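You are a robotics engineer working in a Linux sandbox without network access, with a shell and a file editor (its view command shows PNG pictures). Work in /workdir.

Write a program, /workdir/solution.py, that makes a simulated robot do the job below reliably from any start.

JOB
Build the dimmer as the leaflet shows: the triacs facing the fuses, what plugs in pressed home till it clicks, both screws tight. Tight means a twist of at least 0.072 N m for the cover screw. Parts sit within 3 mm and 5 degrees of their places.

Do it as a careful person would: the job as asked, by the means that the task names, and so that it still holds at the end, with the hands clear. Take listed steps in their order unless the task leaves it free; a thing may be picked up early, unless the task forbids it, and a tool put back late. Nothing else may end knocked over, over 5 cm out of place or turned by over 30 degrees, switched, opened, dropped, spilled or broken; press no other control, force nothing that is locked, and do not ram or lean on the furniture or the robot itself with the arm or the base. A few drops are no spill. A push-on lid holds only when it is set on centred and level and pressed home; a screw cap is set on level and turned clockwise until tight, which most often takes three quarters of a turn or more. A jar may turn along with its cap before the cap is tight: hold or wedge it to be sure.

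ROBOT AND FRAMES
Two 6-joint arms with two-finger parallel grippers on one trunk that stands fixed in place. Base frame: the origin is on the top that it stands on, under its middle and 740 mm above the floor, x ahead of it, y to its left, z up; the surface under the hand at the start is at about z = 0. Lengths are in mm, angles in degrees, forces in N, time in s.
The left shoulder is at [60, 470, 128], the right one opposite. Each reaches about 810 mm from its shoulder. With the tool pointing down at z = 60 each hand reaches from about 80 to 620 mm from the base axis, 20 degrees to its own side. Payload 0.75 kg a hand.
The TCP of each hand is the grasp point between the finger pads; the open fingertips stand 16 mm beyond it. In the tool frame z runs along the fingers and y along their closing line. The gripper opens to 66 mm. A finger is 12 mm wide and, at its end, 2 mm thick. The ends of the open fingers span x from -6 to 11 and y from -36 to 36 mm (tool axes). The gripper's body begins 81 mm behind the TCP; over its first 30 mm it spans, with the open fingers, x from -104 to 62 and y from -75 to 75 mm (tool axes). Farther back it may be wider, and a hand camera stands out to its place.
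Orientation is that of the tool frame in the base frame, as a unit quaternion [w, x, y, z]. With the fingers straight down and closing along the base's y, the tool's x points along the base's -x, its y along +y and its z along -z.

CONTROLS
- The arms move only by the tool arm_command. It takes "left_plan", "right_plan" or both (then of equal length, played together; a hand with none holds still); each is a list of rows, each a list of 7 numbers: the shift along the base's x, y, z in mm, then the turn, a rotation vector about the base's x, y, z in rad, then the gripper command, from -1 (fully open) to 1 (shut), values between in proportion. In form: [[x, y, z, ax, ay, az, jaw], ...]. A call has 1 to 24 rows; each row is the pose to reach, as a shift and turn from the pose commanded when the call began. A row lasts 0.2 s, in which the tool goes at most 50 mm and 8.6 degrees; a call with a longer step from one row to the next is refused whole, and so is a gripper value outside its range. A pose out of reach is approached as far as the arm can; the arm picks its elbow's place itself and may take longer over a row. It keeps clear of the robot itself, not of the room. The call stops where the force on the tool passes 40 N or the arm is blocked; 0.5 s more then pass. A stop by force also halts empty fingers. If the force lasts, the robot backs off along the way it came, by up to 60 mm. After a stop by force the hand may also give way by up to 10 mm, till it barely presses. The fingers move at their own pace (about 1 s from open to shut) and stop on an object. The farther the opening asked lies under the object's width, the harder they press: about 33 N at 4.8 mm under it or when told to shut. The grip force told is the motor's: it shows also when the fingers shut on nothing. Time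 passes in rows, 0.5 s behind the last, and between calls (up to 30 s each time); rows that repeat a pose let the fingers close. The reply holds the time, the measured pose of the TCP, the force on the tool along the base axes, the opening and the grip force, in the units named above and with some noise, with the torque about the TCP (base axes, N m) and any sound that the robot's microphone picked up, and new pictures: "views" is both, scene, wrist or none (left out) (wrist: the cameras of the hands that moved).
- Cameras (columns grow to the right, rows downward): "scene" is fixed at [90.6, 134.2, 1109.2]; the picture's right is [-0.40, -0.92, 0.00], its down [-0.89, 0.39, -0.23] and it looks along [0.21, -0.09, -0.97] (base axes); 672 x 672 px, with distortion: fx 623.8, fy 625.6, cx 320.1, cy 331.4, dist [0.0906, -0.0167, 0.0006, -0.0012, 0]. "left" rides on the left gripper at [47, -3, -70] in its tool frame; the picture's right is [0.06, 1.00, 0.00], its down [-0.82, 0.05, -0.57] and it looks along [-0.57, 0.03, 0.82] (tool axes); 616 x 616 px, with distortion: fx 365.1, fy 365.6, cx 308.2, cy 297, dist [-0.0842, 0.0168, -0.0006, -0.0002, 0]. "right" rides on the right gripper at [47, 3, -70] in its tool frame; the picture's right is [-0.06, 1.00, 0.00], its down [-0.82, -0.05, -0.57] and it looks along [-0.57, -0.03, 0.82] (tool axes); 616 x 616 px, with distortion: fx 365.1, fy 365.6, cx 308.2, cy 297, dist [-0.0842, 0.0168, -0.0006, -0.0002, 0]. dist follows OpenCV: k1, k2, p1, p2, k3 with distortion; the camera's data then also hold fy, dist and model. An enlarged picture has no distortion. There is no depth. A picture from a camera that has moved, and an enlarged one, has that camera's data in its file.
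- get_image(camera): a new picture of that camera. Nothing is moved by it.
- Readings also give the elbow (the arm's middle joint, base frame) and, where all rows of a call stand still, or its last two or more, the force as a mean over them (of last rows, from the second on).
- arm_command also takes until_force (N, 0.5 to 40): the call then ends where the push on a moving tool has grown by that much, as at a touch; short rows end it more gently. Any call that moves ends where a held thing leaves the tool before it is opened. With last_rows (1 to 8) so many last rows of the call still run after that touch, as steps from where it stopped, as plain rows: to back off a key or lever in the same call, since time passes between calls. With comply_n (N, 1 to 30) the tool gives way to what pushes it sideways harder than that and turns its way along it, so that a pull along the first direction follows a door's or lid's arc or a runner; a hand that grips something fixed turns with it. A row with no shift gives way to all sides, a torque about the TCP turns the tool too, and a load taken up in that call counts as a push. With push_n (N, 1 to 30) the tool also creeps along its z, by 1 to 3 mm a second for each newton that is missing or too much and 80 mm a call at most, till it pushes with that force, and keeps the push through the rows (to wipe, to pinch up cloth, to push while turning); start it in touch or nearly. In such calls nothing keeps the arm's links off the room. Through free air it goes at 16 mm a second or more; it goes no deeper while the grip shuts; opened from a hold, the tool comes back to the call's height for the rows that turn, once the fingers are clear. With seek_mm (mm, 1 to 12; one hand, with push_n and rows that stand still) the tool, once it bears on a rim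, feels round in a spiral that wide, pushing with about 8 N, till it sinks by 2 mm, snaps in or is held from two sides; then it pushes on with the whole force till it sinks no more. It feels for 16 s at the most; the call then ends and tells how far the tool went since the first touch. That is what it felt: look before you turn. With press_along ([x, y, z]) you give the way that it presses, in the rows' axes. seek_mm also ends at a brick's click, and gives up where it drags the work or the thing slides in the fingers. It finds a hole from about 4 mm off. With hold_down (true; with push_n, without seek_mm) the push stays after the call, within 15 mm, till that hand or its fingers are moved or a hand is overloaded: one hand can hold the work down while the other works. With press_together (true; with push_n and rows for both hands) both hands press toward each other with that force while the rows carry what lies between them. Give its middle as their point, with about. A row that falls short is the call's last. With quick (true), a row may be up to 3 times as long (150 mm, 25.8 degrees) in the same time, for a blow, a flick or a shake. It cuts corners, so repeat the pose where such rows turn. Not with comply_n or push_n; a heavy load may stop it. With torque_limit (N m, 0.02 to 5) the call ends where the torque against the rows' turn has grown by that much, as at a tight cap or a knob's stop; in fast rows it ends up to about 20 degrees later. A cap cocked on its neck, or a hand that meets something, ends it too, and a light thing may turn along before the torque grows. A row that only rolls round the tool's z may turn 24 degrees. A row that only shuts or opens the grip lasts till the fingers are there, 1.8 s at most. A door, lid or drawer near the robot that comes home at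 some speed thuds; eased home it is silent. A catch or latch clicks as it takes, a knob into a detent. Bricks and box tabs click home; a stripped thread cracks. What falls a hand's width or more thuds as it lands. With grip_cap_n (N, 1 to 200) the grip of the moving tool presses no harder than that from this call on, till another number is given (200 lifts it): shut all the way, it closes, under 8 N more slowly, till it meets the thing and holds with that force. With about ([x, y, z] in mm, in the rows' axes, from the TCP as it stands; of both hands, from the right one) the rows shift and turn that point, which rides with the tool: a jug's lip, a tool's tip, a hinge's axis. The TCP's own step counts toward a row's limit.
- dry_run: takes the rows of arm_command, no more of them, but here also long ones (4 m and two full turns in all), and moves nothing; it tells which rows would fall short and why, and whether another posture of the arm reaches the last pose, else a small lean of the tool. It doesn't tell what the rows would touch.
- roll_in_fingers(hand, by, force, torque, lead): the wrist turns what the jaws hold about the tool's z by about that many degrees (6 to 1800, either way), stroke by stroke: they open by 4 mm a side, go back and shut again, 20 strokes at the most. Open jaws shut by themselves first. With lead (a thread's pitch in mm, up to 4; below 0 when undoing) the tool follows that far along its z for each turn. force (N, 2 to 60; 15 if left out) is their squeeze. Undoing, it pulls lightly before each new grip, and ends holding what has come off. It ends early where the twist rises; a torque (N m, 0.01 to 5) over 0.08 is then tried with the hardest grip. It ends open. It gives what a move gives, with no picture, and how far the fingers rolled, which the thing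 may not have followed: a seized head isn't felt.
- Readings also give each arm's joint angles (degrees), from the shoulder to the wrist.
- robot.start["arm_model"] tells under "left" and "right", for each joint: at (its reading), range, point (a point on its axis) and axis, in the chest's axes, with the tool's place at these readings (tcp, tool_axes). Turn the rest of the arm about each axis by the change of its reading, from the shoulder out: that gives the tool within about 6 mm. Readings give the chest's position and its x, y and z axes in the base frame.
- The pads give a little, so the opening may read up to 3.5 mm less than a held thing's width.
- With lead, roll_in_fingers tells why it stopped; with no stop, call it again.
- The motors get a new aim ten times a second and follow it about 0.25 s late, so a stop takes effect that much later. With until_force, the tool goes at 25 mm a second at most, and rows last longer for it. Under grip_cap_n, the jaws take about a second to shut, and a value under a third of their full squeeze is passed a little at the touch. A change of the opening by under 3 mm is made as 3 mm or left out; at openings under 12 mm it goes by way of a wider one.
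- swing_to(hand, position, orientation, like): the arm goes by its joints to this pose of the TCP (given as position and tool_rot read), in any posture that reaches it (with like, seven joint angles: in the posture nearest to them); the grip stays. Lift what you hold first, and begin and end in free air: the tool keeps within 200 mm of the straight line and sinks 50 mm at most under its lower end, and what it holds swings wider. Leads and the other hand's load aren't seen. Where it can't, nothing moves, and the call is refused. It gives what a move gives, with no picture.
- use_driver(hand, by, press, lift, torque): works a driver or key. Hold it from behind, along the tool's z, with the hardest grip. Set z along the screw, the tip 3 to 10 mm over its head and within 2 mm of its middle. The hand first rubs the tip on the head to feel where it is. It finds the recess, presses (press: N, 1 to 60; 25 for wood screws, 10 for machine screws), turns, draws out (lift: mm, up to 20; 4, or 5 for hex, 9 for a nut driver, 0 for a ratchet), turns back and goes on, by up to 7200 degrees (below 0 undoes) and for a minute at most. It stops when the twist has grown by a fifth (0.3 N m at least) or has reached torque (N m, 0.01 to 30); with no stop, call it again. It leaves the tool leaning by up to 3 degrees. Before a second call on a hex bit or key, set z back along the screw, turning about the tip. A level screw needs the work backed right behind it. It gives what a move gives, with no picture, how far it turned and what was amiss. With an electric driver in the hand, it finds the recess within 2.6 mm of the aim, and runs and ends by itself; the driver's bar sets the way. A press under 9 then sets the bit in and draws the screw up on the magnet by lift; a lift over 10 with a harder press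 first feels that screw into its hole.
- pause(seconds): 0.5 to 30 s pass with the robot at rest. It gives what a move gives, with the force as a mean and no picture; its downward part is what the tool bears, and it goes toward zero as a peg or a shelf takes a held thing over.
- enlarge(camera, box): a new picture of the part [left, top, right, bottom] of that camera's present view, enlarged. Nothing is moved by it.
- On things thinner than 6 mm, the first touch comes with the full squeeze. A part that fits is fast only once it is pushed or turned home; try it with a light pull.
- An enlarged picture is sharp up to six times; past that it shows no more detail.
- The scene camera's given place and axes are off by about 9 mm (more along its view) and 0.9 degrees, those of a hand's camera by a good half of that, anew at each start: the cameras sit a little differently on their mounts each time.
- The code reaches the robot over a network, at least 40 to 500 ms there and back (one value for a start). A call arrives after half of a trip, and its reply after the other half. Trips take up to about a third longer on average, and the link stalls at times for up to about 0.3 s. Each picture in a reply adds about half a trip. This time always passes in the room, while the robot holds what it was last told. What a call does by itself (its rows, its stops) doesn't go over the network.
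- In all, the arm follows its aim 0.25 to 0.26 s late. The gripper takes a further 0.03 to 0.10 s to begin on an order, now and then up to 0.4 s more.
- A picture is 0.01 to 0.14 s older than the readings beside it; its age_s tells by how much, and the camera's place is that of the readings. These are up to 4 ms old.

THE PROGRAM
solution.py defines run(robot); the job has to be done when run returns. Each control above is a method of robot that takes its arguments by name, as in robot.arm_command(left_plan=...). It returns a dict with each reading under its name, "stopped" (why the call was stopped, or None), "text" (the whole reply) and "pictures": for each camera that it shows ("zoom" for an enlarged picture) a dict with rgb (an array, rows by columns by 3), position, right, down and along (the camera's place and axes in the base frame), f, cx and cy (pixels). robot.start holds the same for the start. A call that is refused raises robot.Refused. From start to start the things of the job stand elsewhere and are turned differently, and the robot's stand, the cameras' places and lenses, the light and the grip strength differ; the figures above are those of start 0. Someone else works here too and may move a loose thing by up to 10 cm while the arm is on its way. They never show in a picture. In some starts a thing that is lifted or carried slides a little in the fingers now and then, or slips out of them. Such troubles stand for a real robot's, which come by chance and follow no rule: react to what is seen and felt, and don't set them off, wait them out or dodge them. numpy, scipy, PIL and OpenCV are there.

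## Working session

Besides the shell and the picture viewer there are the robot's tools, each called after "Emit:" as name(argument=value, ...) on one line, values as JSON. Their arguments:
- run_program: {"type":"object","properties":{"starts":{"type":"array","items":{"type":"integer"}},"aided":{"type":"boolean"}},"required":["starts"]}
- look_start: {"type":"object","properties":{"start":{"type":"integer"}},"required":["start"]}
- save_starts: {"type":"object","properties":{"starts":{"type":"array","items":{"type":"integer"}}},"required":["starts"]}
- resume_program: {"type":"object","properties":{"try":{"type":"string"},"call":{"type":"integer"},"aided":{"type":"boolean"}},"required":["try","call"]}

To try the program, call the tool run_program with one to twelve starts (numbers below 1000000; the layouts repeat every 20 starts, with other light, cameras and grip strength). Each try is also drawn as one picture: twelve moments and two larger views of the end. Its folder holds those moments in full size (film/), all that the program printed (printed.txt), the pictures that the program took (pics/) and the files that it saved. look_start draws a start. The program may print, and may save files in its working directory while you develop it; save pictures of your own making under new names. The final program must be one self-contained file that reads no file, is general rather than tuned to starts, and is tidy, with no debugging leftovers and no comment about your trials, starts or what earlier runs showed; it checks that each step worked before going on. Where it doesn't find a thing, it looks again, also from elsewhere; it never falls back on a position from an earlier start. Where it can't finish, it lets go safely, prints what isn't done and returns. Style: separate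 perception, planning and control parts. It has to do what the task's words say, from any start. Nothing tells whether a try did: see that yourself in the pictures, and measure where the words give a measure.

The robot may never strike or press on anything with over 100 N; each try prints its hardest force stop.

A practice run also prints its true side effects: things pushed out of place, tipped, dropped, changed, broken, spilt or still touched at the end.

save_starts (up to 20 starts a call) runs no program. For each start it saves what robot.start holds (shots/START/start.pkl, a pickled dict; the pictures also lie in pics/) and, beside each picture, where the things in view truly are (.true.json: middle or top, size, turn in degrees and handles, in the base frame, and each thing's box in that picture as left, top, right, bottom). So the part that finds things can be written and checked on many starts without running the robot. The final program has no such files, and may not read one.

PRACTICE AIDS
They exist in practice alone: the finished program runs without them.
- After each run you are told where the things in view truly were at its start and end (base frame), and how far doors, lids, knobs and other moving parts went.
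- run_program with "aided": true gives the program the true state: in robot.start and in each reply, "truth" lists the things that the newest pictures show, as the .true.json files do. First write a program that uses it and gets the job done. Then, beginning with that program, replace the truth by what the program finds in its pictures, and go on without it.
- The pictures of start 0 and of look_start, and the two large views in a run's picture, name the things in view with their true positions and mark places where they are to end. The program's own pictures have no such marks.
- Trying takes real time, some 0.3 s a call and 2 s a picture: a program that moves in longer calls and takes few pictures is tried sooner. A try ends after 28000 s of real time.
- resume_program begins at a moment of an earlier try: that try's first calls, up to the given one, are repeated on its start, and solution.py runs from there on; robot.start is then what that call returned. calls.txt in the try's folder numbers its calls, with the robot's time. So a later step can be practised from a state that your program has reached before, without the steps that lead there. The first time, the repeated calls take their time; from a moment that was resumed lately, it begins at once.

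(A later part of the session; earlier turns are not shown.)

```bash
cd /workdir; cat src/a_geometry.py src/b_solids.py src/c_models.py
```

```text
import collections
import contextlib
import copy
import functools
import itertools
import math

import cv2
import numpy as np
from scipy.optimize import least_squares
from scipy.sparse.csgraph import dijkstra
from scipy.spatial import ConvexHull
from scipy.spatial.transform import Rotation


# ======================================================================================
# Geometry: poses are 4x4 matrices, lengths mm, angles degrees unless named otherwise
# ======================================================================================

UP = np.array([0.0, 0.0, 1.0])


def shift(x=0.0, y=0.0, z=0.0):
    pose = np.eye(4)
    pose[:3, 3] = x, y, z
    return pose


def _turn(i, j, degrees):
    pose = np.eye(4)
    c, s = math.cos(math.radians(degrees)), math.sin(math.radians(degrees))
    pose[i, i], pose[i, j], pose[j, i], pose[j, j] = c, -s, s, c
    return pose


def rot_x(degrees):
    return _turn(1, 2, degrees)


def rot_y(degrees):
    return _turn(2, 0, degrees)


def rot_z(degrees):
    return _turn(0, 1, degrees)


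def frame(rotation, position):
    pose = np.eye(4)
    pose[:3, :3], pose[:3, 3] = rotation, position
    return pose


def inverse(pose):
    return frame(pose[:3, :3].T, -pose[:3, :3].T @ pose[:3, 3])


def apply(pose, points):
    return np.asarray(points, float) @ pose[:3, :3].T + pose[:3, 3]


def from_twist(twist):
    """Pose from a shift (mm) and a rotation vector (rad)."""
    return frame(cv2.Rodrigues(np.array(twist[3:], float))[0], twist[:3])


def to_twist(pose):
    return np.r_[pose[:3, 3], Rotation.from_matrix(pose[:3, :3]).as_rotvec()]


def moved(pose, offset):
    """The pose shifted along the axes of its parent frame."""
    return shift(*offset) @ pose


def turned(pose, rotation, pivot):
    """The pose turned about a point, both given in its parent frame."""
    return shift(*pivot) @ rotation @ shift(*-np.asarray(pivot, float)) @ pose


def blend(a, b, share):
    turn = Rotation.from_matrix(b[:3, :3] @ a[:3, :3].T).as_rotvec()
    return frame(cv2.Rodrigues(turn * share)[0] @ a[:3, :3], a[:3, 3] + share * (b[:3, 3] - a[:3, 3]))


def gap(a, b):
    """Distance and angle between two poses."""
    twist = to_twist(inverse(a) @ b)
    return norm(twist[:3]), math.degrees(norm(twist[3:]))


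def norm(vector):
    return float(np.linalg.norm(vector))


def unit(vector):
    return np.asarray(vector, float) / (norm(vector) + 1e-12)


def angle_between(a, b):
    return math.degrees(math.acos(np.clip(unit(a) @ unit(b), -1.0, 1.0)))


def heading(vector):
    return math.degrees(math.atan2(vector[1], vector[0]))


def wrap(degrees):
    return (degrees + 180.0) % 360.0 - 180.0


def aligning(a, b):
    """The smallest rotation that takes direction a to direction b."""
    axis = unit(np.cross(unit(a), unit(b)))
    return from_twist(np.r_[0, 0, 0, axis * math.radians(angle_between(a, b))])


def levelled(pose, like):
    """A pose with its height and tilt taken from another."""
    turn = heading((pose[:3, :3] @ like[:3, :3].T)[:, 0])
    return frame(rot_z(turn)[:3, :3] @ like[:3, :3], (*pose[:2, 3], like[2, 3]))


def spread(mm, degrees):
    """Standard deviations of a pose as a twist; each argument is one number or three."""
    return np.r_[np.ones(3) * mm, np.radians(np.ones(3) * degrees)]


# ======================================================================================
# Shapes: every thing is a union of coloured convex solids
# ======================================================================================

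class Solid:
    """A convex solid with its face planes and edges.

    `fit` says whether its edges are exact enough to measure a pose by, `solid` whether it is an obstacle,
    `shiny` whether it mirrors its surroundings, so that its brightness can't be foreseen.
    """

    def __init__(self, points, colour=(0, 0, 0), fit=True, solid=True, shiny=False):
        self.points = np.asarray(points, float)
        self.colour, self.fit, self.solid, self.shiny = np.array(colour, float), fit, solid, shiny
        hull = ConvexHull(self.points)
        _, first = np.unique(np.round(hull.equations, 5) + 0.0, axis=0, return_index=True)
        self.planes = hull.equations[first]
        self.centre = (self.points.min(0) + self.points.max(0)) / 2
        self.radius = np.linalg.norm(self.points - self.centre, axis=1).max()
        edges = []
        for i, others in enumerate(hull.neighbors):
            for k, j in enumerate(others):
                a, b = hull.equations[i, :3], hull.equations[j, :3]
                if i < j and a @ b < 1 - 1e-7:
                    p, q = self.points[np.delete(hull.simplices[i], k)]
                    edges.append(np.r_[p, q, a, b, a @ b < 0.82])
        self.edges = np.array(edges)

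    def skin(self, spacing):
        """Points about evenly spread over the surface, its corners and edges included."""
        points = []
        for a, b, c in self.points[ConvexHull(self.points).simplices]:
            n = math.ceil(max(norm(b - a), norm(c - a), norm(c - b)) / spacing)
            i, j = np.triu_indices(n + 1)
            points.append(a + (b - a) * (i / n)[:, None] + (c - a) * ((n - j) / n)[:, None])
        points = np.vstack([self.points, *points])
        _, first = np.unique(np.floor(points / (0.8 * spacing)), axis=0, return_index=True)
        return points[np.union1d(first, np.arange(len(self.points)))]


class Shape(list):
    """The solids of one thing, with their bounding spheres and the edges that a pose may be measured by."""

    def __init__(self, solids):
        super().__init__(solids)
        self.centres, self.radii = np.array([solid.centre for solid in self]), np.array([solid.radius for solid in self])
        self.edges = np.vstack([solid.edges for solid in self if solid.fit])

    def within(self, apex, axis, angle):
        """The solids that may reach into a cone."""
        offsets = self.centres - apex
        distances = np.linalg.norm(offsets, axis=1)
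        aside = np.arccos(np.clip(offsets @ axis / distances, -1, 1)) - np.arcsin(np.minimum(self.radii / distances, 1))
        return itertools.compress(self, (aside < angle) | (self.radii > distances))


def slab(levels, colour, x=0.0, y=0.0, **options):
    """A solid of rectangular section; each level is (z, length along x, width along y)."""
    return Solid([(x + i * a / 2, y + j * b / 2, z) for z, a, b in levels for i in (-1, 1) for j in (-1, 1)],
                 colour, **options)


def box(length, width, bottom, top, colour, x=0.0, y=0.0, **options):
    return slab([(bottom, length, width), (top, length, width)], colour, x, y, **options)


def lathe(levels, colour, x=0.0, y=0.0, sides=24, **options):
    """A solid of revolution about z; each level is (z, radius)."""
    turns = np.arange(sides) * 2 * math.pi / sides
    return Solid([(x + r * math.cos(t), y + r * math.sin(t), z) for z, r in levels for t in turns],
                 colour, **options)


def squarish(levels, colour):
    """A solid whose section is a rounded square, a little flattened along x; each level is (z, half width)."""
    turns = np.arange(16) * math.pi / 8
    section = np.c_[np.cos(turns), np.sin(turns)]
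    section *= (0.96, 1.0) / np.linalg.norm(section, 2.6, axis=1, keepdims=True)
    return Solid([(*(r * point), z) for z, r in levels for point in section], colour)


def rod(radius, bottom, top, colour, x=0.0, y=0.0, **options):
    return lathe([(bottom, radius), (top, radius)], colour, x, y, **options)


def stripe(a, b, width, z, colour):
    """A printed line from a to b on a level face."""
    a, b = np.array(a, float), np.array(b, float)
    side = unit([a[1] - b[1], b[0] - a[0]]) * width / 2
    return Solid([(*(p + s * side), z + h) for p in (a, b) for s in (-1, 1) for h in (-0.02, 0.02)],
                 colour, solid=False)


def socket(length, width, bottom, height, colour, x, y):
    """Four walls with flared lips round an opening."""
    profile = [(0, 0), (1.9, 0), (1.9, height), (1.6, height), (0, height - 2)]
    walls = []
    for s in (-1, 1):
        walls.append([(x + e * (length / 2 + 1.9), y + s * (width / 2 + u), bottom + h)
                      for u, h in profile for e in (-1, 1)])
        walls.append([(x + s * (length / 2 + u), y + e * (width / 2 + 1.9), bottom + h)
                      for u, h in profile for e in (-1, 1)])
    return [Solid(wall, colour) for wall in walls]


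def cast(origin, rays, scene):
    """Depth, colour, shine and owner (index into the scene, -1 for none) of what each unit ray meets first.

    The scene is a list of (shape, pose).
    """
    depth = np.full(len(rays), np.inf)
    colour = np.tile(np.array(TABLE, float), (len(rays), 1))
    shiny, owner = np.zeros(len(rays), bool), np.full(len(rays), -1)
    axis = unit(rays.sum(0))
    angle = math.acos(np.clip((rays @ axis).min(initial=1.0), -1, 1))
    for index, (solids, pose) in enumerate(scene):
        start, ways = apply(inverse(pose), origin), rays @ pose[:3, :3]
        for solid in solids.within(start, axis @ pose[:3, :3], angle):
            to_centre = solid.centre - start
            along = ways @ to_centre
            near = np.flatnonzero(to_centre @ to_centre - along ** 2 < solid.radius ** 2)
            if not len(near):
                continue
            height = solid.planes[:, :3] @ start + solid.planes[:, 3]
            slope = ways[near] @ solid.planes[:, :3].T
            slope[np.abs(slope) < 1e-9] = 1e-9
            reach = -height / slope
            entries = np.where(slope < 0, reach, -np.inf)
            face = entries.argmax(1)
            enter = entries.max(1)
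            hit = (enter < np.where(slope > 0, reach, np.inf).min(1)) & (enter > 0) & (enter < depth[near])
            rise = solid.planes[face[hit], :3] @ pose[2, :3]
            depth[near[hit]], shiny[near[hit]], owner[near[hit]] = enter[hit], solid.shiny, index
            colour[near[hit]] = solid.colour * (0.62 + 0.38 * np.clip(rise, -0.4, 1.0))[:, None]
    return depth, colour, shiny, owner

# ======================================================================================
# The dimmer: its parts, and where the leaflet puts them (x right, y back, z up as assembled)
# ======================================================================================

TABLE, BLACK, GREY, STEEL, DULL_STEEL = (122, 143, 157), (30, 30, 32), (128, 132, 137), (120, 118, 117), (78, 76, 74)
WHITE, IVORY, BEIGE, CARD = (195, 195, 188), (185, 175, 150), (192, 190, 173), (165, 130, 90)
RED, ORANGE, COPPER, BRASS, RUBBER = (154, 53, 49), (195, 114, 48), (160, 82, 35), (200, 155, 55), (52, 50, 47)
YELLOW, GREEN, PCB, TRACE, BLUE = (178, 150, 47), (60, 122, 75), (42, 80, 55), (60, 122, 78), (58, 91, 146)

PLATE_TOP = 8.0
BOARD_BOTTOM = PLATE_TOP + 7.0
BOARD_THICKNESS = 1.6
COVER_HEIGHT = 52.0
CHAMFER = 0.85
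SIDES = (-1, 1)


class Kind:
    """A sort of thing.

    keys: colours that give it away in a picture, each with the middle and the breadth of its patch.
    ups: the directions of its own frame that can point up when it rests, the usual one first.
    turns: how many turns about its z leave it looking the same (0: any); flips: whether it has no top end.
    twins: turns that leave its outline alike, so that only a close look tells them apart.
    pinch: the point to take it by; spans: its width there along each own axis that the fingers may close along.
    """

    def __init__(self, name, solids, keys=(), ups=((0, 0, 1),), turns=1, flips=False, twins=(),
                 pinch=(0, 0, 0), spans=None):
        self.name, self.solids, self.keys, self.turns, self.flips = name, Shape(solids), keys, turns, flips
        self.pinch, self.spans = np.array(pinch, float), spans
        self.corners = np.vstack([solid.points for solid in solids])
        self.corners = self.corners[ConvexHull(self.corners).vertices]
        self.radius = np.linalg.norm(self.corners, axis=1).max()
        self.rests = [self.resting(rot_x(180) if up[2] == -1 else aligning(up, UP)) for up in ups]
        count = turns or 48
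        self.symmetries = [rot_z(360 * k / count) @ rot_x(flip) for k in range(count) for flip in (0, 180)[:1 + flips]]
        self.twins = [np.eye(4), *twins]
        self.skin = np.vstack([solid.skin(max(3.0, self.radius / 16)) for solid in solids if solid.solid])

    def span(self, hold):
        """Its width between the fingers, given its pose in the hand."""
        return self.spans[np.abs(hold[1, :len(self.spans)]).argmax()]

    def resting(self, pose, level=0.0):
        """The pose lowered or raised until the thing stands on the level."""
        return moved(pose, (level - apply(pose, self.corners)[:, 2].min()) * UP)


def base_shape():
    top = PLATE_TOP
    solids = [box(196, 172, top - 3, top, GREY, 0, -14), box(195, 171, 0, top - 3, GREY, 0, -14, fit=False)]
    for s in SIDES:
        solids += [box(170, 3.3, top - 1, top + 5, GREY, 0, s * 67.2, fit=False),
                   box(3.3, 120, top - 1, top + 5, GREY, s * 93.2, 0, fit=False),
                   lathe([(top, 4.5), (top + 48.5, 4.5), (top + 50, 3.3)], BRASS, s * 80),
                   rod(6.8, top - 1, BOARD_BOTTOM, BRASS, s * 80),
                   *socket(30.6, 14.6, top, 6, GREEN, s * 47, -86.9)]
    return solids + [rod(4, top - 1, BOARD_BOTTOM, BRASS, x, y) for x in (-60, 0, 60) for y in (-55, 0, 55)]


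def board_shape():
    top = BOARD_THICKNESS
    solids = [box(178, 126, 0, top, PCB), box(30, 26.5, 1, 27.2, BLUE, 0, 3), *socket(28.7, 20.6, top, 5, BLACK, 0, 46),
              *socket(26.7, 11.6, top, 4, BLACK, 0, -28), *socket(26.7, 11.6, top, 4, BLACK, 0, -50)]
    for s in SIDES:
        x = s * 47
        solids += [*socket(26.6, 18.6, top, 5.3, IVORY, x, 46),
                   lathe([(1, 4.5), (14.7, 4.5), (17.7, 3)], IVORY, x, 12),
                   box(13.6, 13.6, 1, 14.2, (45, 85, 65), x, -50), rod(4, 1, 21, STEEL, x, -50), rod(3, 1, 62, STEEL, x, -50),
                   rod(6, top - 0.02, top + 0.02, TABLE, s * 80, solid=False)]
        for a, b in (((26, -12), (26, 4)), ((69, 20), (69, 33)), ((76, -58), (76, -30)),
                     ((18, 46), (30, 46)), ((18, -50), (36, -50))):
            solids.append(stripe((s * a[0], a[1]), (s * b[0], b[1]), 2.7, top, TRACE))
        for end in SIDES:
            solids += [box(5.5, 15, 1, 14, STEEL, x + end * 14.5, -22, fit=False),
                       box(1.2, 8, 1, 9.5, STEEL, x + end * 20.2, -22, fit=False)]
    return solids


def cover_shape():
    top = COVER_HEIGHT
    solids = [box(196, 144, 0, top, BEIGE), box(77.5, 12.8, 70, 79.7, BLACK)]
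    for s in SIDES:
        solids += [box(8, 12.8, top - 1, 70, BLACK, s * 34.75), rod(3.3, top - 0.02, top + 0.02, BLACK, s * 80, solid=False),
                   rod(5.05, top - 0.02, top + 0.02, BLACK, s * 47, -50, solid=False)]
        solids += [stripe((s * 25.2, y), (s * 68.8, y), 2.05, top, BLACK) for y in 20.1 + 5.54 * np.arange(5)]
    return solids


def plug(length, width, height, colour, top=None):
    """A block about its middle, chamfered at the foot."""
    foot = -height / 2
    return slab([(foot, length - 2 * CHAMFER, width - 2 * CHAMFER), (foot + CHAMFER, length, width),
                 (-foot if top is None else top, length, width)], colour)


def triac_shape():
    fins = [box(1.5, 12, -9, 17, BLACK, x, 3) for x in np.linspace(-12.25, 12.25, 7)]
    stubs = [box(1.5, 4, -9, 17, BLACK, s * x, -7) for s in SIDES for x in (8.2, 12.25)]
    return [plug(26, 18, 34, RED, -9), box(26, 2.4, -9, 17, BLACK, 0, -4), *fins, *stubs]


def terminal_shape():
    windows = [box(4.8, 0.2, 0.0, 4.8, BLACK, x, s * 7, solid=False) for x in (-9, 0, 9) for s in SIDES]
    screws = [rod(2.3, 10.4, 10.7, STEEL, x, solid=False, shiny=True) for x in (-9, 0, 9)]
    return [plug(30, 14, 21, GREEN), *windows, *screws]


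def holder_shape():
    posts = [box(3, 6, 1, 9.3, CARD, s * 22 + e * 7.5, y) for s in SIDES for e in SIDES for y in (-11.8, 11.8)]
    return [box(74, 30, 0, 5.8, CARD), *posts]


def block_shape():
    return [box(70, 30, 0, 10, CARD), *(rod(2.6, 9.98, 10.02, BLACK, s * 20, solid=False) for s in SIDES)]


def screw_shape():
    return [lathe([(0, 4.5), (3, 4.5), (4, 3.6)], STEEL, shiny=True),
            lathe([(-12, 1.6), (-11, 2.3), (0, 2.3)], STEEL, shiny=True),
            rod(3.6, 3.98, 4.02, STEEL, solid=False), rod(2.88, 4.0, 4.04, STEEL, solid=False, shiny=True)]


def driver_shape():
    return [lathe([(-102, 0.8), (-99, 2.7), (-84, 2.9)], BLACK), rod(3, -84, 3, STEEL, shiny=True),
            squarish([(2, 5.6), (5.6, 10.8), (9.5, 12.5), (27, 12)], YELLOW),
            squarish([(27, 12), (44, 15.15), (54, 15.65), (86.5, 16)], RUBBER),
            squarish([(86.5, 16), (92, 15.75), (96.5, 14.6), (100, 11.3), (102, 6)], YELLOW)]


FACES = ((0, 1, 0), (0, -1, 0), (0, 0, 1), (1, 0, 0), (-1, 0, 0), (0, 0, -1))
HALF_TURNS = (rot_x(180), rot_y(180), rot_z(180))

BASE = Kind("base", base_shape(), [(GREY, (0, -14, PLATE_TOP), 175)])
BOARD = Kind("board", board_shape(), [(BLUE, (0, 3, 22), 32)], pinch=(0, 3, 15), spans=(30, 26.5))
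COVER = Kind("cover", cover_shape(), [(BLACK, (0, 0, 76), 38)], pinch=(0, 0, 72), spans=(None, 12))
HOLDER = Kind("fuse holder", holder_shape(), [(CARD, (0, 0, 5), 46)], turns=2, pinch=(0, 0, 3), spans=(None, 30))
BLOCK = Kind("screw block", block_shape(), [(CARD, (0, 0, 9), 48)], turns=2)
FUSE = Kind("fuse", [rod(4.8, -10, 10, WHITE), *(rod(5, *sorted((s * 10, s * 19)), STEEL, shiny=True) for s in SIDES)],
            [(WHITE, (0, 0, 0), 16)], [(1, 0, 0)], 0, True, spans=(9.6, 9.6))
CHOKE = Kind("choke", [lathe([(s * z, r) for z, r in ((3.6, 12.7), (5.1, 12.3), (6.15, 11.2), (6.5, 9.8)) for s in SIDES], COPPER),
                       rod(5.5, -6.52, 6.52, (55, 48, 45), fit=False, solid=False, shiny=True)],
             [(COPPER, (0, 0, 0), 23)], [(0, 0, 1), (1, 0, 0)], 0, True, spans=(25.4, 25.4))
CAPACITOR = Kind("capacitor", [plug(26, 11, 20, YELLOW)],
                 [(YELLOW, (0, 0, 0), 24)], [FACES[k] for k in (0, 2, 3, 5)], 2, twins=HALF_TURNS[:1],
                 pinch=(0, 0, 3), spans=(26, 11, 20))
RELAY = Kind("relay", [plug(28, 20, 28, ORANGE), box(16, 10, 13.9, 14.3, WHITE, solid=False)],
             [(ORANGE, (0, 0, 0), 31)], [FACES[k] for k in (0, 2, 3, 5)], 2, twins=map(rot_y, (90, 180, 270)),
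             pinch=(0, 0, 4), spans=(28, 20, 28))
TRIAC = Kind("triac", triac_shape(), [(RED, (0, 0, -13), 20)], FACES, twins=HALF_TURNS[2:],
             pinch=(0, 0, 4), spans=(26, 18, 34))
TERMINAL = Kind("terminal block", terminal_shape(),
                [(GREEN, (0, 0, 0), 27)], [FACES[k] for k in (0, 2, 3, 5)], 2, twins=HALF_TURNS[:1],
                pinch=(0, 0, 3.5), spans=(30, 14, 21))
SCREW = Kind("screw", screw_shape(), [(STEEL, (0, 0, -2), 9.5), (DULL_STEEL, (0, 0, -2), 9.5)],
             [(0.978, 0, 0.208), (0, 0, -1)], 0, pinch=(0, 0, 1.4), spans=(9, 9))
KNOB = Kind("knob", [lathe([(-9, 12.2), (8, 12.2), (8.8, 11.2)], BLACK), rod(9.2, 8.7, 8.9, ORANGE, solid=False)],
            [(ORANGE, (0, 0, 9), 16), (BLACK, (0, 0, 0), 23)], [(0, 0, 1), (1, 0, 0), (0, 0, -1)], 0, spans=(24.6, 24.6))
DRIVER = Kind("screwdriver", driver_shape(), [(RUBBER, (0, 0, 56), 44)], [(0.997, 0, 0.076)], 0,
              pinch=(0, 0, 72), spans=(32, 32))
LARGE = (BOARD, COVER)
FLAT = (*LARGE, BASE, HOLDER, BLOCK)
DRIVER_TIP = np.array([0.0, 0.0, -102.0])
SCREW_TOP = np.array([0.0, 0.0, 4.0])


def finger_shape(opening):
    """Both fingers in the tool's frame: the wedges and the heels behind them."""
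    solids = []
    for s in SIDES:
        wedge = [(x, y, 16) for x in (-1.4, 8.6) for y in (0, 1.5)] + [(x, y, -36) for x in (-19.8, 19.3) for y in (5.1, 24.2)]
        heel = [(x, y, z) for z, xs in ((-33, (-19, 19)), (-42, (-27, 27)), (-65, (-22, 22))) for x in xs for y in (5, 25)]
        for points, exact in ((wedge, True), (heel, False)):
            solids.append(Solid([(x, s * (opening / 2 + y), z) for x, y, z in points], (38, 38, 38), fit=exact))
    return Shape(solids)


def hand_shape():
    """The gripper behind its fingers: rail, motor and wrist, hand camera, and the bracket opposite it."""
    bracket = [(-25, -108), (-50, -103), (-88, -88), (-104, -96), (-104, -118), (-70, -135), (-25, -128)]
    return [box(48, 150, -92, -65, BLACK), box(56, 64, -225, -92, BLACK), box(42, 16, -88, -68, BLACK, 42),
            Solid([(x, y, z) for x, z in bracket for y in (-24, 24)])]


class Seat:
    """Where a kind of thing belongs on its carrier.

    entry: how far above that it first meets its guides; proud: how far above it a thing within its guides may stop;
    steepest: how far the hand may lean to fit it; clicks: whether it has to be pressed home.
    """

    def __init__(self, kind, carrier, pose, entry, steepest, clicks=False, proud=2.7):
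        self.kind, self.carrier, self.pose = kind, carrier, pose
        self.entry, self.steepest, self.clicks, self.proud = entry, steepest, clicks, proud
        self.forces = (12, 20, 26) if clicks else (8, 12) if kind is SCREW else ()
        self.thing = None


def leaflet():
    """The seats in the leaflet's order."""
    top = BOARD_THICKNESS
    return [Seat(BOARD, BASE, shift(z=BOARD_BOTTOM), 43, 36),
            *(Seat(FUSE, BOARD, shift(s * 47, -22, top + 9) @ rot_y(90), 7, 24, True, 1.0) for s in SIDES),
            *(Seat(CHOKE, BOARD, shift(s * 47, 12, top + 6.5), 16, 31) for s in SIDES),
            *(Seat(CAPACITOR, BOARD, shift(0, y, top + 10), 4, 16, True) for y in (-28, -50)),
            Seat(RELAY, BOARD, shift(0, 46, top + 14), 5, 16, True),
            *(Seat(TRIAC, BOARD, shift(s * 47, 46, top + 17), 5.3, 16, True) for s in SIDES),
            *(Seat(TERMINAL, BASE, shift(s * 47, -86.9, PLATE_TOP + 10.5), 6, 16, True) for s in SIDES),
            Seat(COVER, BASE, shift(z=PLATE_TOP), 19, 21),
            *(Seat(SCREW, COVER, shift(s * 80, 0, COVER_HEIGHT + 6), 6, 46) for s in SIDES),
            *(Seat(KNOB, COVER, shift(s * 47, -50, COVER_HEIGHT + 12), 12, 16, True) for s in SIDES)]
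```

```bash
cd /workdir && cat src/e_fitting.py src/k_looking.py
```

```text
# ======================================================================================
# Perception, part 1: pictures, and the pose of a known shape from its edges
# ======================================================================================

WARMTH = np.array([1.0, 0.0, -1.0], np.float32)


def tone(rgb):
    """Logarithmic colour, in which a step at an edge depends little on exposure and colour cast."""
    return np.log(np.asarray(rgb, np.float32) + 18.0)


class View:
    """A picture with its lens, the best known pose of its camera (x right, y down, z ahead) and the fingers in it."""

    def __init__(self, picture):
        self.rgb, self.fingers = np.ascontiguousarray(picture["rgb"]), []
        self.focal = np.array([picture["f"], picture.get("fy", picture["f"])], float)
        self.centre = np.array([picture["cx"], picture["cy"]], float) - 0.5
        self.dist = np.array(picture.get("dist", np.zeros(5)), float)
        axes = np.array([picture["right"], picture["down"], picture["along"]], float).T
        self.pose = frame(Rotation.from_matrix(axes).as_matrix(), picture["position"])
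        self.size = np.array(self.rgb.shape[1::-1])
        self._tones = {}

    def remade(self, rgb, focal, centre):
        """A view from the same camera with other pixels."""
        view = copy.copy(self)
        view.rgb, view.focal, view.centre, view._tones = rgb, focal, centre, {}
        view.size = np.array(rgb.shape[1::-1])
        return view

    def around(self, point, radius, detail=6.0):
        """The part of the view within a radius of a point, with at most `detail` pixels to the mm."""
        middle, half = self.project(point), radius * self.scale(point) * 1.3 + 8
        low = np.clip(middle - half, 0, self.size - 8).astype(int)
        high = np.clip(middle + half, low + 8, self.size).astype(int)
        rgb = self.rgb[low[1]:high[1], low[0]:high[0]]
        size = np.maximum(((high - low) * min(1.0, detail / self.scale(point))).round().astype(int), 4)
        shrink = size / (high - low)
        return self.remade(cv2.resize(rgb, size, interpolation=cv2.INTER_AREA), self.focal * shrink,
                           (self.centre - low + 0.5) * shrink - 0.5)

    def smoothed(self, blur):
        if -blur not in self._tones:
            self._tones[-blur] = cv2.GaussianBlur(np.float32(self.rgb), (0, 0), blur)
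        return self._tones[-blur]

    def tones(self, blur):
        if blur not in self._tones:
            self._tones[blur] = cv2.GaussianBlur(tone(self.rgb), (0, 0), blur)
        return self._tones[blur]

    def project(self, points):
        local = apply(inverse(self.pose), points)
        plane = np.clip(local[..., :2] / np.maximum(local[..., 2:], 1.0), -2.0, 2.0)
        x, y = plane[..., 0], plane[..., 1]
        k1, k2, p1, p2, k3 = self.dist
        r2 = np.minimum(x * x + y * y, 1.6)
        gain = 1 + r2 * (k1 + r2 * (k2 + r2 * k3))
        bent = np.stack([x * gain + 2 * p1 * x * y + p2 * (r2 + 2 * x * x),
                         y * gain + p1 * (r2 + 2 * y * y) + 2 * p2 * x * y], -1)
        return bent * self.focal + self.centre

    def rays(self, pixels):
        plane = (np.asarray(pixels, float).reshape(-1, 1, 2) - self.centre) / self.focal
        if self.dist.any():
            plane = cv2.undistortPoints(plane, np.eye(3), self.dist)
        rays = np.c_[plane[:, 0], np.ones(len(plane))] @ self.pose[:3, :3].T
        return rays / np.linalg.norm(rays, axis=1, keepdims=True)

    def on_level(self, pixels, z):
        """Where the rays through the pixels meet the level plane at height z."""
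        rays = self.rays(pixels)
        return self.pose[:3, 3] + rays * ((z - self.pose[2, 3]) / np.minimum(rays[:, 2:], -1e-3))

    def contains(self, pixels, margin=0.0):
        return ((pixels >= margin) & (pixels <= self.size - 1 - margin)).all(-1)

    def scale(self, point):
        """Pixels per mm at a point."""
        return self.focal[0] / max(apply(inverse(self.pose), point)[2], 10.0)


def sample(image, pixels):
    """Bilinear samples of an image at an array of pixel positions with two leading axes."""
    pixels = pixels.astype(np.float32)
    return cv2.remap(image, pixels[..., 0], pixels[..., 1], cv2.INTER_LINEAR, borderMode=cv2.BORDER_REPLICATE)


class Outline:
    """Points on the visible edges of a shape, each with the colour step that is expected across it."""

    def __init__(self, view, solids, pose, others=(), spacing=4.0, limit=900, faintest=0.2):
        edges, eye = solids.edges, apply(inverse(pose), view.pose[:3, 3])
        sight = eye - (edges[:, :3] + edges[:, 3:6]) / 2
        front_a, front_b = (edges[:, 6:9] * sight).sum(1) > 0, (edges[:, 9:12] * sight).sum(1) > 0
        edges = edges[(front_a != front_b) | (front_a & (edges[:, 12] > 0))]
        ends = view.project(apply(pose, edges[:, :6].reshape(-1, 2, 3)))
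        lengths = np.minimum(np.linalg.norm(ends[:, 1] - ends[:, 0], axis=1), 1500.0)
        totals = np.r_[0.0, np.cumsum(lengths)]
        marks = np.arange(spacing / 2, totals[-1], max(spacing, totals[-1] / (4 * limit)))
        which = np.searchsorted(totals, marks, side="right") - 1
        share = ((marks - totals[which]) / lengths[which])[:, None]
        self.edges, self.ways = which, edges[which, 3:6] - edges[which, :3]
        self.points = edges[which, :3] + share * self.ways
        self.ways /= np.linalg.norm(self.ways, axis=1, keepdims=True)
        self.steps, self.shiny = np.zeros_like(self.points), np.zeros(len(self.points), bool)
        self._keep(view.contains(view.project(apply(pose, self.points)), 4))
        if len(self.points):
            self._expect(view, solids, pose, others, faintest)
        if len(self.points) > limit:
            self._keep(np.linspace(0, len(self.points) - 1, limit).astype(int))

    def _keep(self, which):
        self.points, self.edges, self.ways = self.points[which], self.edges[which], self.ways[which]
        self.steps, self.shiny = self.steps[which], self.shiny[which]

    def _expect(self, view, solids, pose, others, faintest):
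        pixels, normals = self.seen(view, pose)
        rays = view.rays(np.vstack([pixels - 0.7 * normals, pixels + 0.7 * normals]))
        depth, colour, shiny, owner = cast(view.pose[:3, 3], rays, [(solids, pose), *others])
        depth, colour, owner = depth.reshape(2, -1), tone(colour).reshape(2, -1, 3), owner.reshape(2, -1)
        distance = np.linalg.norm(apply(pose, self.points) - view.pose[:3, 3], axis=1)
        slack = 0.6 + 3.0 * distance / view.focal[0]
        open_to, own = depth > distance - slack, (owner == 0) & (np.abs(depth - distance) < slack + 2.5)
        visible = own.any(0) & open_to.any(0) & (open_to | own).all(0)
        self.steps, shiny = colour[1] - colour[0], shiny.reshape(2, -1)
        self.shiny, size = shiny.any(0), np.linalg.norm(self.steps, axis=1)
        self._keep(visible & ((shiny[0] != shiny[1]) | (size >= faintest)))

    def seen(self, view, pose):
        """Pixel positions of the points and the edges' normals in the picture."""
        pixels = view.project(apply(pose, self.points))
        along = view.project(apply(pose, self.points + 0.1 * self.ways)) - pixels
        along /= np.linalg.norm(along, axis=1, keepdims=True) + 1e-12
        return pixels, along[:, ::-1] * (-1, 1)

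    def agreement(self, changes):
        """How far measured colour changes (points along the last axis but one) go the expected way."""
        size = np.linalg.norm(self.steps, axis=1) + 1e-9
        along, power = (changes * (self.steps / size[:, None])).sum(-1), (changes ** 2).sum(-1)
        across = np.sqrt(np.maximum(power - along ** 2, 0.0))
        warming = (changes @ WARMTH) * np.clip(8 * (self.steps @ WARMTH), -2.0, 2.0)
        return np.where(self.shiny, 0.4 * np.sqrt(power) + warming, (along - 0.5 * across) / np.clip(size, 0.4, 1.0))

    def scores(self, view, poses, width):
        """Rates trial poses by the colour steps found within `width` pixels of the edges."""
        _, normals = self.seen(view, poses[len(poses) // 2])
        pixels = view.project(np.einsum("kij,nj->kni", poses[:, :3, :3], self.points) + poses[:, None, :3, 3])
        image = view.tones(max(0.7, round(0.6 * width, 1)))
        changes = sample(image, pixels + width * normals) - sample(image, pixels - width * normals)
        return np.clip(self.agreement(changes), 0.0, 0.6).mean(1) / 0.6

    def match(self, view, pose, reach):
        """For each point, the offset along its normal to the likeliest edge, and whether there is one."""
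        pixels, normals = self.seen(view, pose)
        offsets = np.arange(-reach - 1.5, reach + 1.51, 0.5)
        image, tangents = view.smoothed(0.7), normals[:, ::-1] * (1, -1)
        line = pixels + offsets[:, None, None] * normals
        profile = sum(sample(image, line + t * tangents) for t in (-1.2, 0.0, 1.2)) / 3
        strength = self.agreement((profile[4:] - profile[:-4]) / (0.5 * (profile.min(0) + profile.max(0)) + 18.0))
        offsets, middle = offsets[3:-3], strength[1:-1]
        peaks = (middle >= strength[:-2]) & (middle > strength[2:]) & (middle > 0.09)
        merit = np.where(peaks, np.minimum(middle, 0.7) * np.exp(-0.5 * (offsets[:, None] / (0.7 * reach)) ** 2), 0.0)
        best, column = merit.argmax(0), np.arange(len(pixels))
        before, at, after = strength[best, column], middle[best, column], strength[best + 2, column]
        fraction = np.clip(0.5 * (after - before) / np.maximum(2 * at - before - after, 1e-6), -0.5, 0.5)
        return pixels, normals, offsets[best] + 0.5 * fraction, merit.max(0) > 0


class Fit:
    """A measured pose: `quality` is the share of edge points found, `information` its inverse covariance."""

    def __init__(self, pose, quality=0.0, count=0, information=None):
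        self.pose, self.quality, self.count, self.information = pose, quality, count, information


def fit_edges(view, solids, pose, sigma, others=(), reach=6.0, basis=None):
    """Refines a pose on the picture's edges; sigma is its spread along and about the axes of a basis (else the base's)."""
    prior, within = pose, inverse(shift(*pose[:3, 3]) if basis is None else basis) @ pose
    axes = np.kron(np.eye(2), within[:3, :3])
    axes[:3, 3:] = np.cross(within[:3, 3], within[:3, :3].T).T
    stiffness = axes.T @ np.diag(1 / np.asarray(sigma) ** 2) @ axes
    nudges = [from_twist(row) for row in np.diag([0.01] * 3 + [1e-4] * 3)]
    result = Fit(pose)
    for stage in (reach, max(2.5, reach / 2), 2.0):
        outline = Outline(view, solids, pose, others)
        if len(outline.points) < 8:
            return Fit(pose)
        for _ in range(2):
            pixels, normals, offsets, found = outline.match(view, pose, stage)
            slopes = np.stack([((view.project(apply(pose @ nudge, outline.points)) - pixels) * normals).sum(1)
                               for nudge in nudges], 1) / ([0.01] * 3 + [1e-4] * 3)
            pull = stiffness @ to_twist(inverse(pose) @ prior)
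            trust = min(1.0, 60.0 / max(found.sum(), 1)) / math.hypot(0.5, 0.2 * view.scale(pose[:3, 3])) ** 2
            step = np.zeros(6)
            for width in np.linspace(stage, max(0.6, stage / 4), 6):
                weights = trust * found / (1 + ((offsets - slopes @ step) / width) ** 2) ** 2
                information = slopes.T @ (slopes * weights[:, None])
                step = np.linalg.solve(information + stiffness, slopes.T @ (weights * offsets) + pull)
            pose = pose @ from_twist(step)
            good = found & (np.abs(offsets - slopes @ step) < 1.2)
            result = Fit(pose, good.mean(), int(good.sum()), information)
    return result


def search_edges(view, solids, pose, trials, width, others=()):
    """The best of some trial poses near a pose, judged by the edges that show at that pose."""
    outline = Outline(view, solids, pose, others, limit=300)
    if len(outline.points) < 8:
        return pose, 0.0
    trials = np.array(trials)
    scores = np.concatenate([outline.scores(view, part, width)
                             for part in np.array_split(trials, 1 + len(trials) // 1500)])
    return trials[scores.argmax()], float(scores.max())


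def slides(pose, axes, reach, step):
    """Trial poses on a square grid along two directions."""
    ticks = np.arange(-round(reach / step), round(reach / step) + 1) * step
    return [moved(pose, a * axes[0] + b * axes[1]) for a in ticks for b in ticks]

# ======================================================================================
# Control, part 2: looking about
# ======================================================================================

ROUGHLY = spread(15, 4)


class Lookout:
    """Moves the hand cameras about to calibrate the arms and to keep the world up to date."""

    def __init__(self, robot):
        self.robot, self.world = robot, World()
        self.left, self.right = Arm(robot, "left"), Arm(robot, "right")
        self.left.partner, self.right.partner = self.right, self.left

    def way(self, arm, joints):
        """Waypoints that take the hand, with whatever it holds, to some joint angles."""
        probe = Probe(max(arm.opening, arm.wanted_opening), arm.load)
        return route(arm, Terrain(self.world, arm, arm.load), probe, arm.aimed, joints)

    def park(self, arm):
        if np.abs(arm.aimed - PARKED).max() > 6:
            arm.travel(self.way(arm, PARKED))

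    def look_from(self, arm, joints):
        arm.travel(self.way(arm, joints))
        return arm.look()

    def look_at(self, arm, point, distance, sight=-UP):
        """A view of a point, from as near a line of sight as is handy."""
        options = viewpoints(arm, Terrain(self.world, arm, arm.load), point, distance)
        if not options:
            raise Trouble("no place to look from")
        return self.look_from(arm, min(options, key=lambda option: angle_between(option[1], sight)
                                       + 0.12 * np.abs(option[0] - arm.aimed).max())[0])

    def find_base(self):
        """Finds the base roughly, by the scene camera; if need be with the left arm swung out of its way."""
        self.right.travel([PARKED])
        best = (0.0, None)
        for swing in (10, 80, -35):
            if best[0] < 0.72:
                self.left.travel([PARKED + (swing, 0, 0, 0, 0, 0)])
                view = balanced(View(self.robot.get_image(camera="scene")["pictures"]["scene"]))
                best = max([best, *detect([(view, [])], BASE)], key=lambda pair: pair[0])
        if best[0] < 0.5:
            raise Trouble("the base is not to be seen")
        return Thing(BASE, best[1])

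    def calibrate(self, arm, thing, count):
        """Looks at a thing in postures as unlike as can be, to learn where the arm truly is."""
        calibration, used = arm.calibration, []
        terrain, options = Terrain(self.world, arm), []
        for distance in (255, 320, 380):
            if len(options) < 30:
                options += [(joints, angle_between(sight, -UP)) for joints, sight
                            in viewpoints(arm, terrain, thing.pose[:3, 3], distance) if sight[2] < -0.62]
        for _ in range(2 * count):
            if len(calibration.sightings) >= count or len(used) >= len(options):
                break
            used.append(max(options, key=lambda option: min((norm((option[0] - other) * (1, 1, 1, 1, 1, 0.45))
                                                             for other in used), default=0.0) - 0.6 * option[1])[0])
            view = self.look_from(arm, used[-1])
            if calibration.fingers is None and calibration.see_fingers(view, arm.pose, arm.opening):
                view.pose = arm.camera
            others, first = self.world.scene(view, thing), not calibration.sightings
            fit = (track_either if first else track)(view, thing.kind, thing.pose, others, 64 if first else 16, 8, ROUGHLY, 16 if first else 4)
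            for reach in (6, 4):
                fit = fit_edges(view, thing.kind.solids, fit.pose, ROUGHLY, others, reach)
            if fit.quality > 0.45 and calibration.fingers is not None:
                calibration.see(arm.joints - arm.offsets, view, thing, fit)
        if len(calibration.sightings) < 3:
            raise Trouble(f"the {arm.side} arm can't make out the {thing.kind.name}")

    def views_of(self, places):
        """Balanced views of places on the table, as far as the left hand can get them."""
        views = []
        for x, y in places:
            with contextlib.suppress(Trouble):
                views.append(balanced(self.look_at(self.left, np.array([x, y, 0.0]), 280)))
        return views

    def sweep(self, offset=0.0):
        """Views that cover the work area."""
        columns = np.array([170.0, 330.0, 490.0]) - offset / 2
        return self.views_of((x, y) for row, y in enumerate(np.arange(480 - offset, -200, -190))
                             for x in columns[::(-1) ** row])

    def search(self, kind, near):
        """The loose things of a kind; if none is known, looks for one near a place, round it, and all over."""
        ring = [near[:2] + 90 * rot_z(angle)[:2, 0] for angle in (45, 135, 225, 315)]
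        for look in (lambda: self.views_of([near[:2]]), lambda: self.views_of(ring), self.sweep, lambda: self.sweep(95)):
            if not self.world.loose(kind):
                self.world.take_stock(look())
        if not self.world.loose(kind):
            self.world.mirages.clear()
            raise Trouble(f"the {kind.name} is not to be found")
        return self.world.loose(kind)
```

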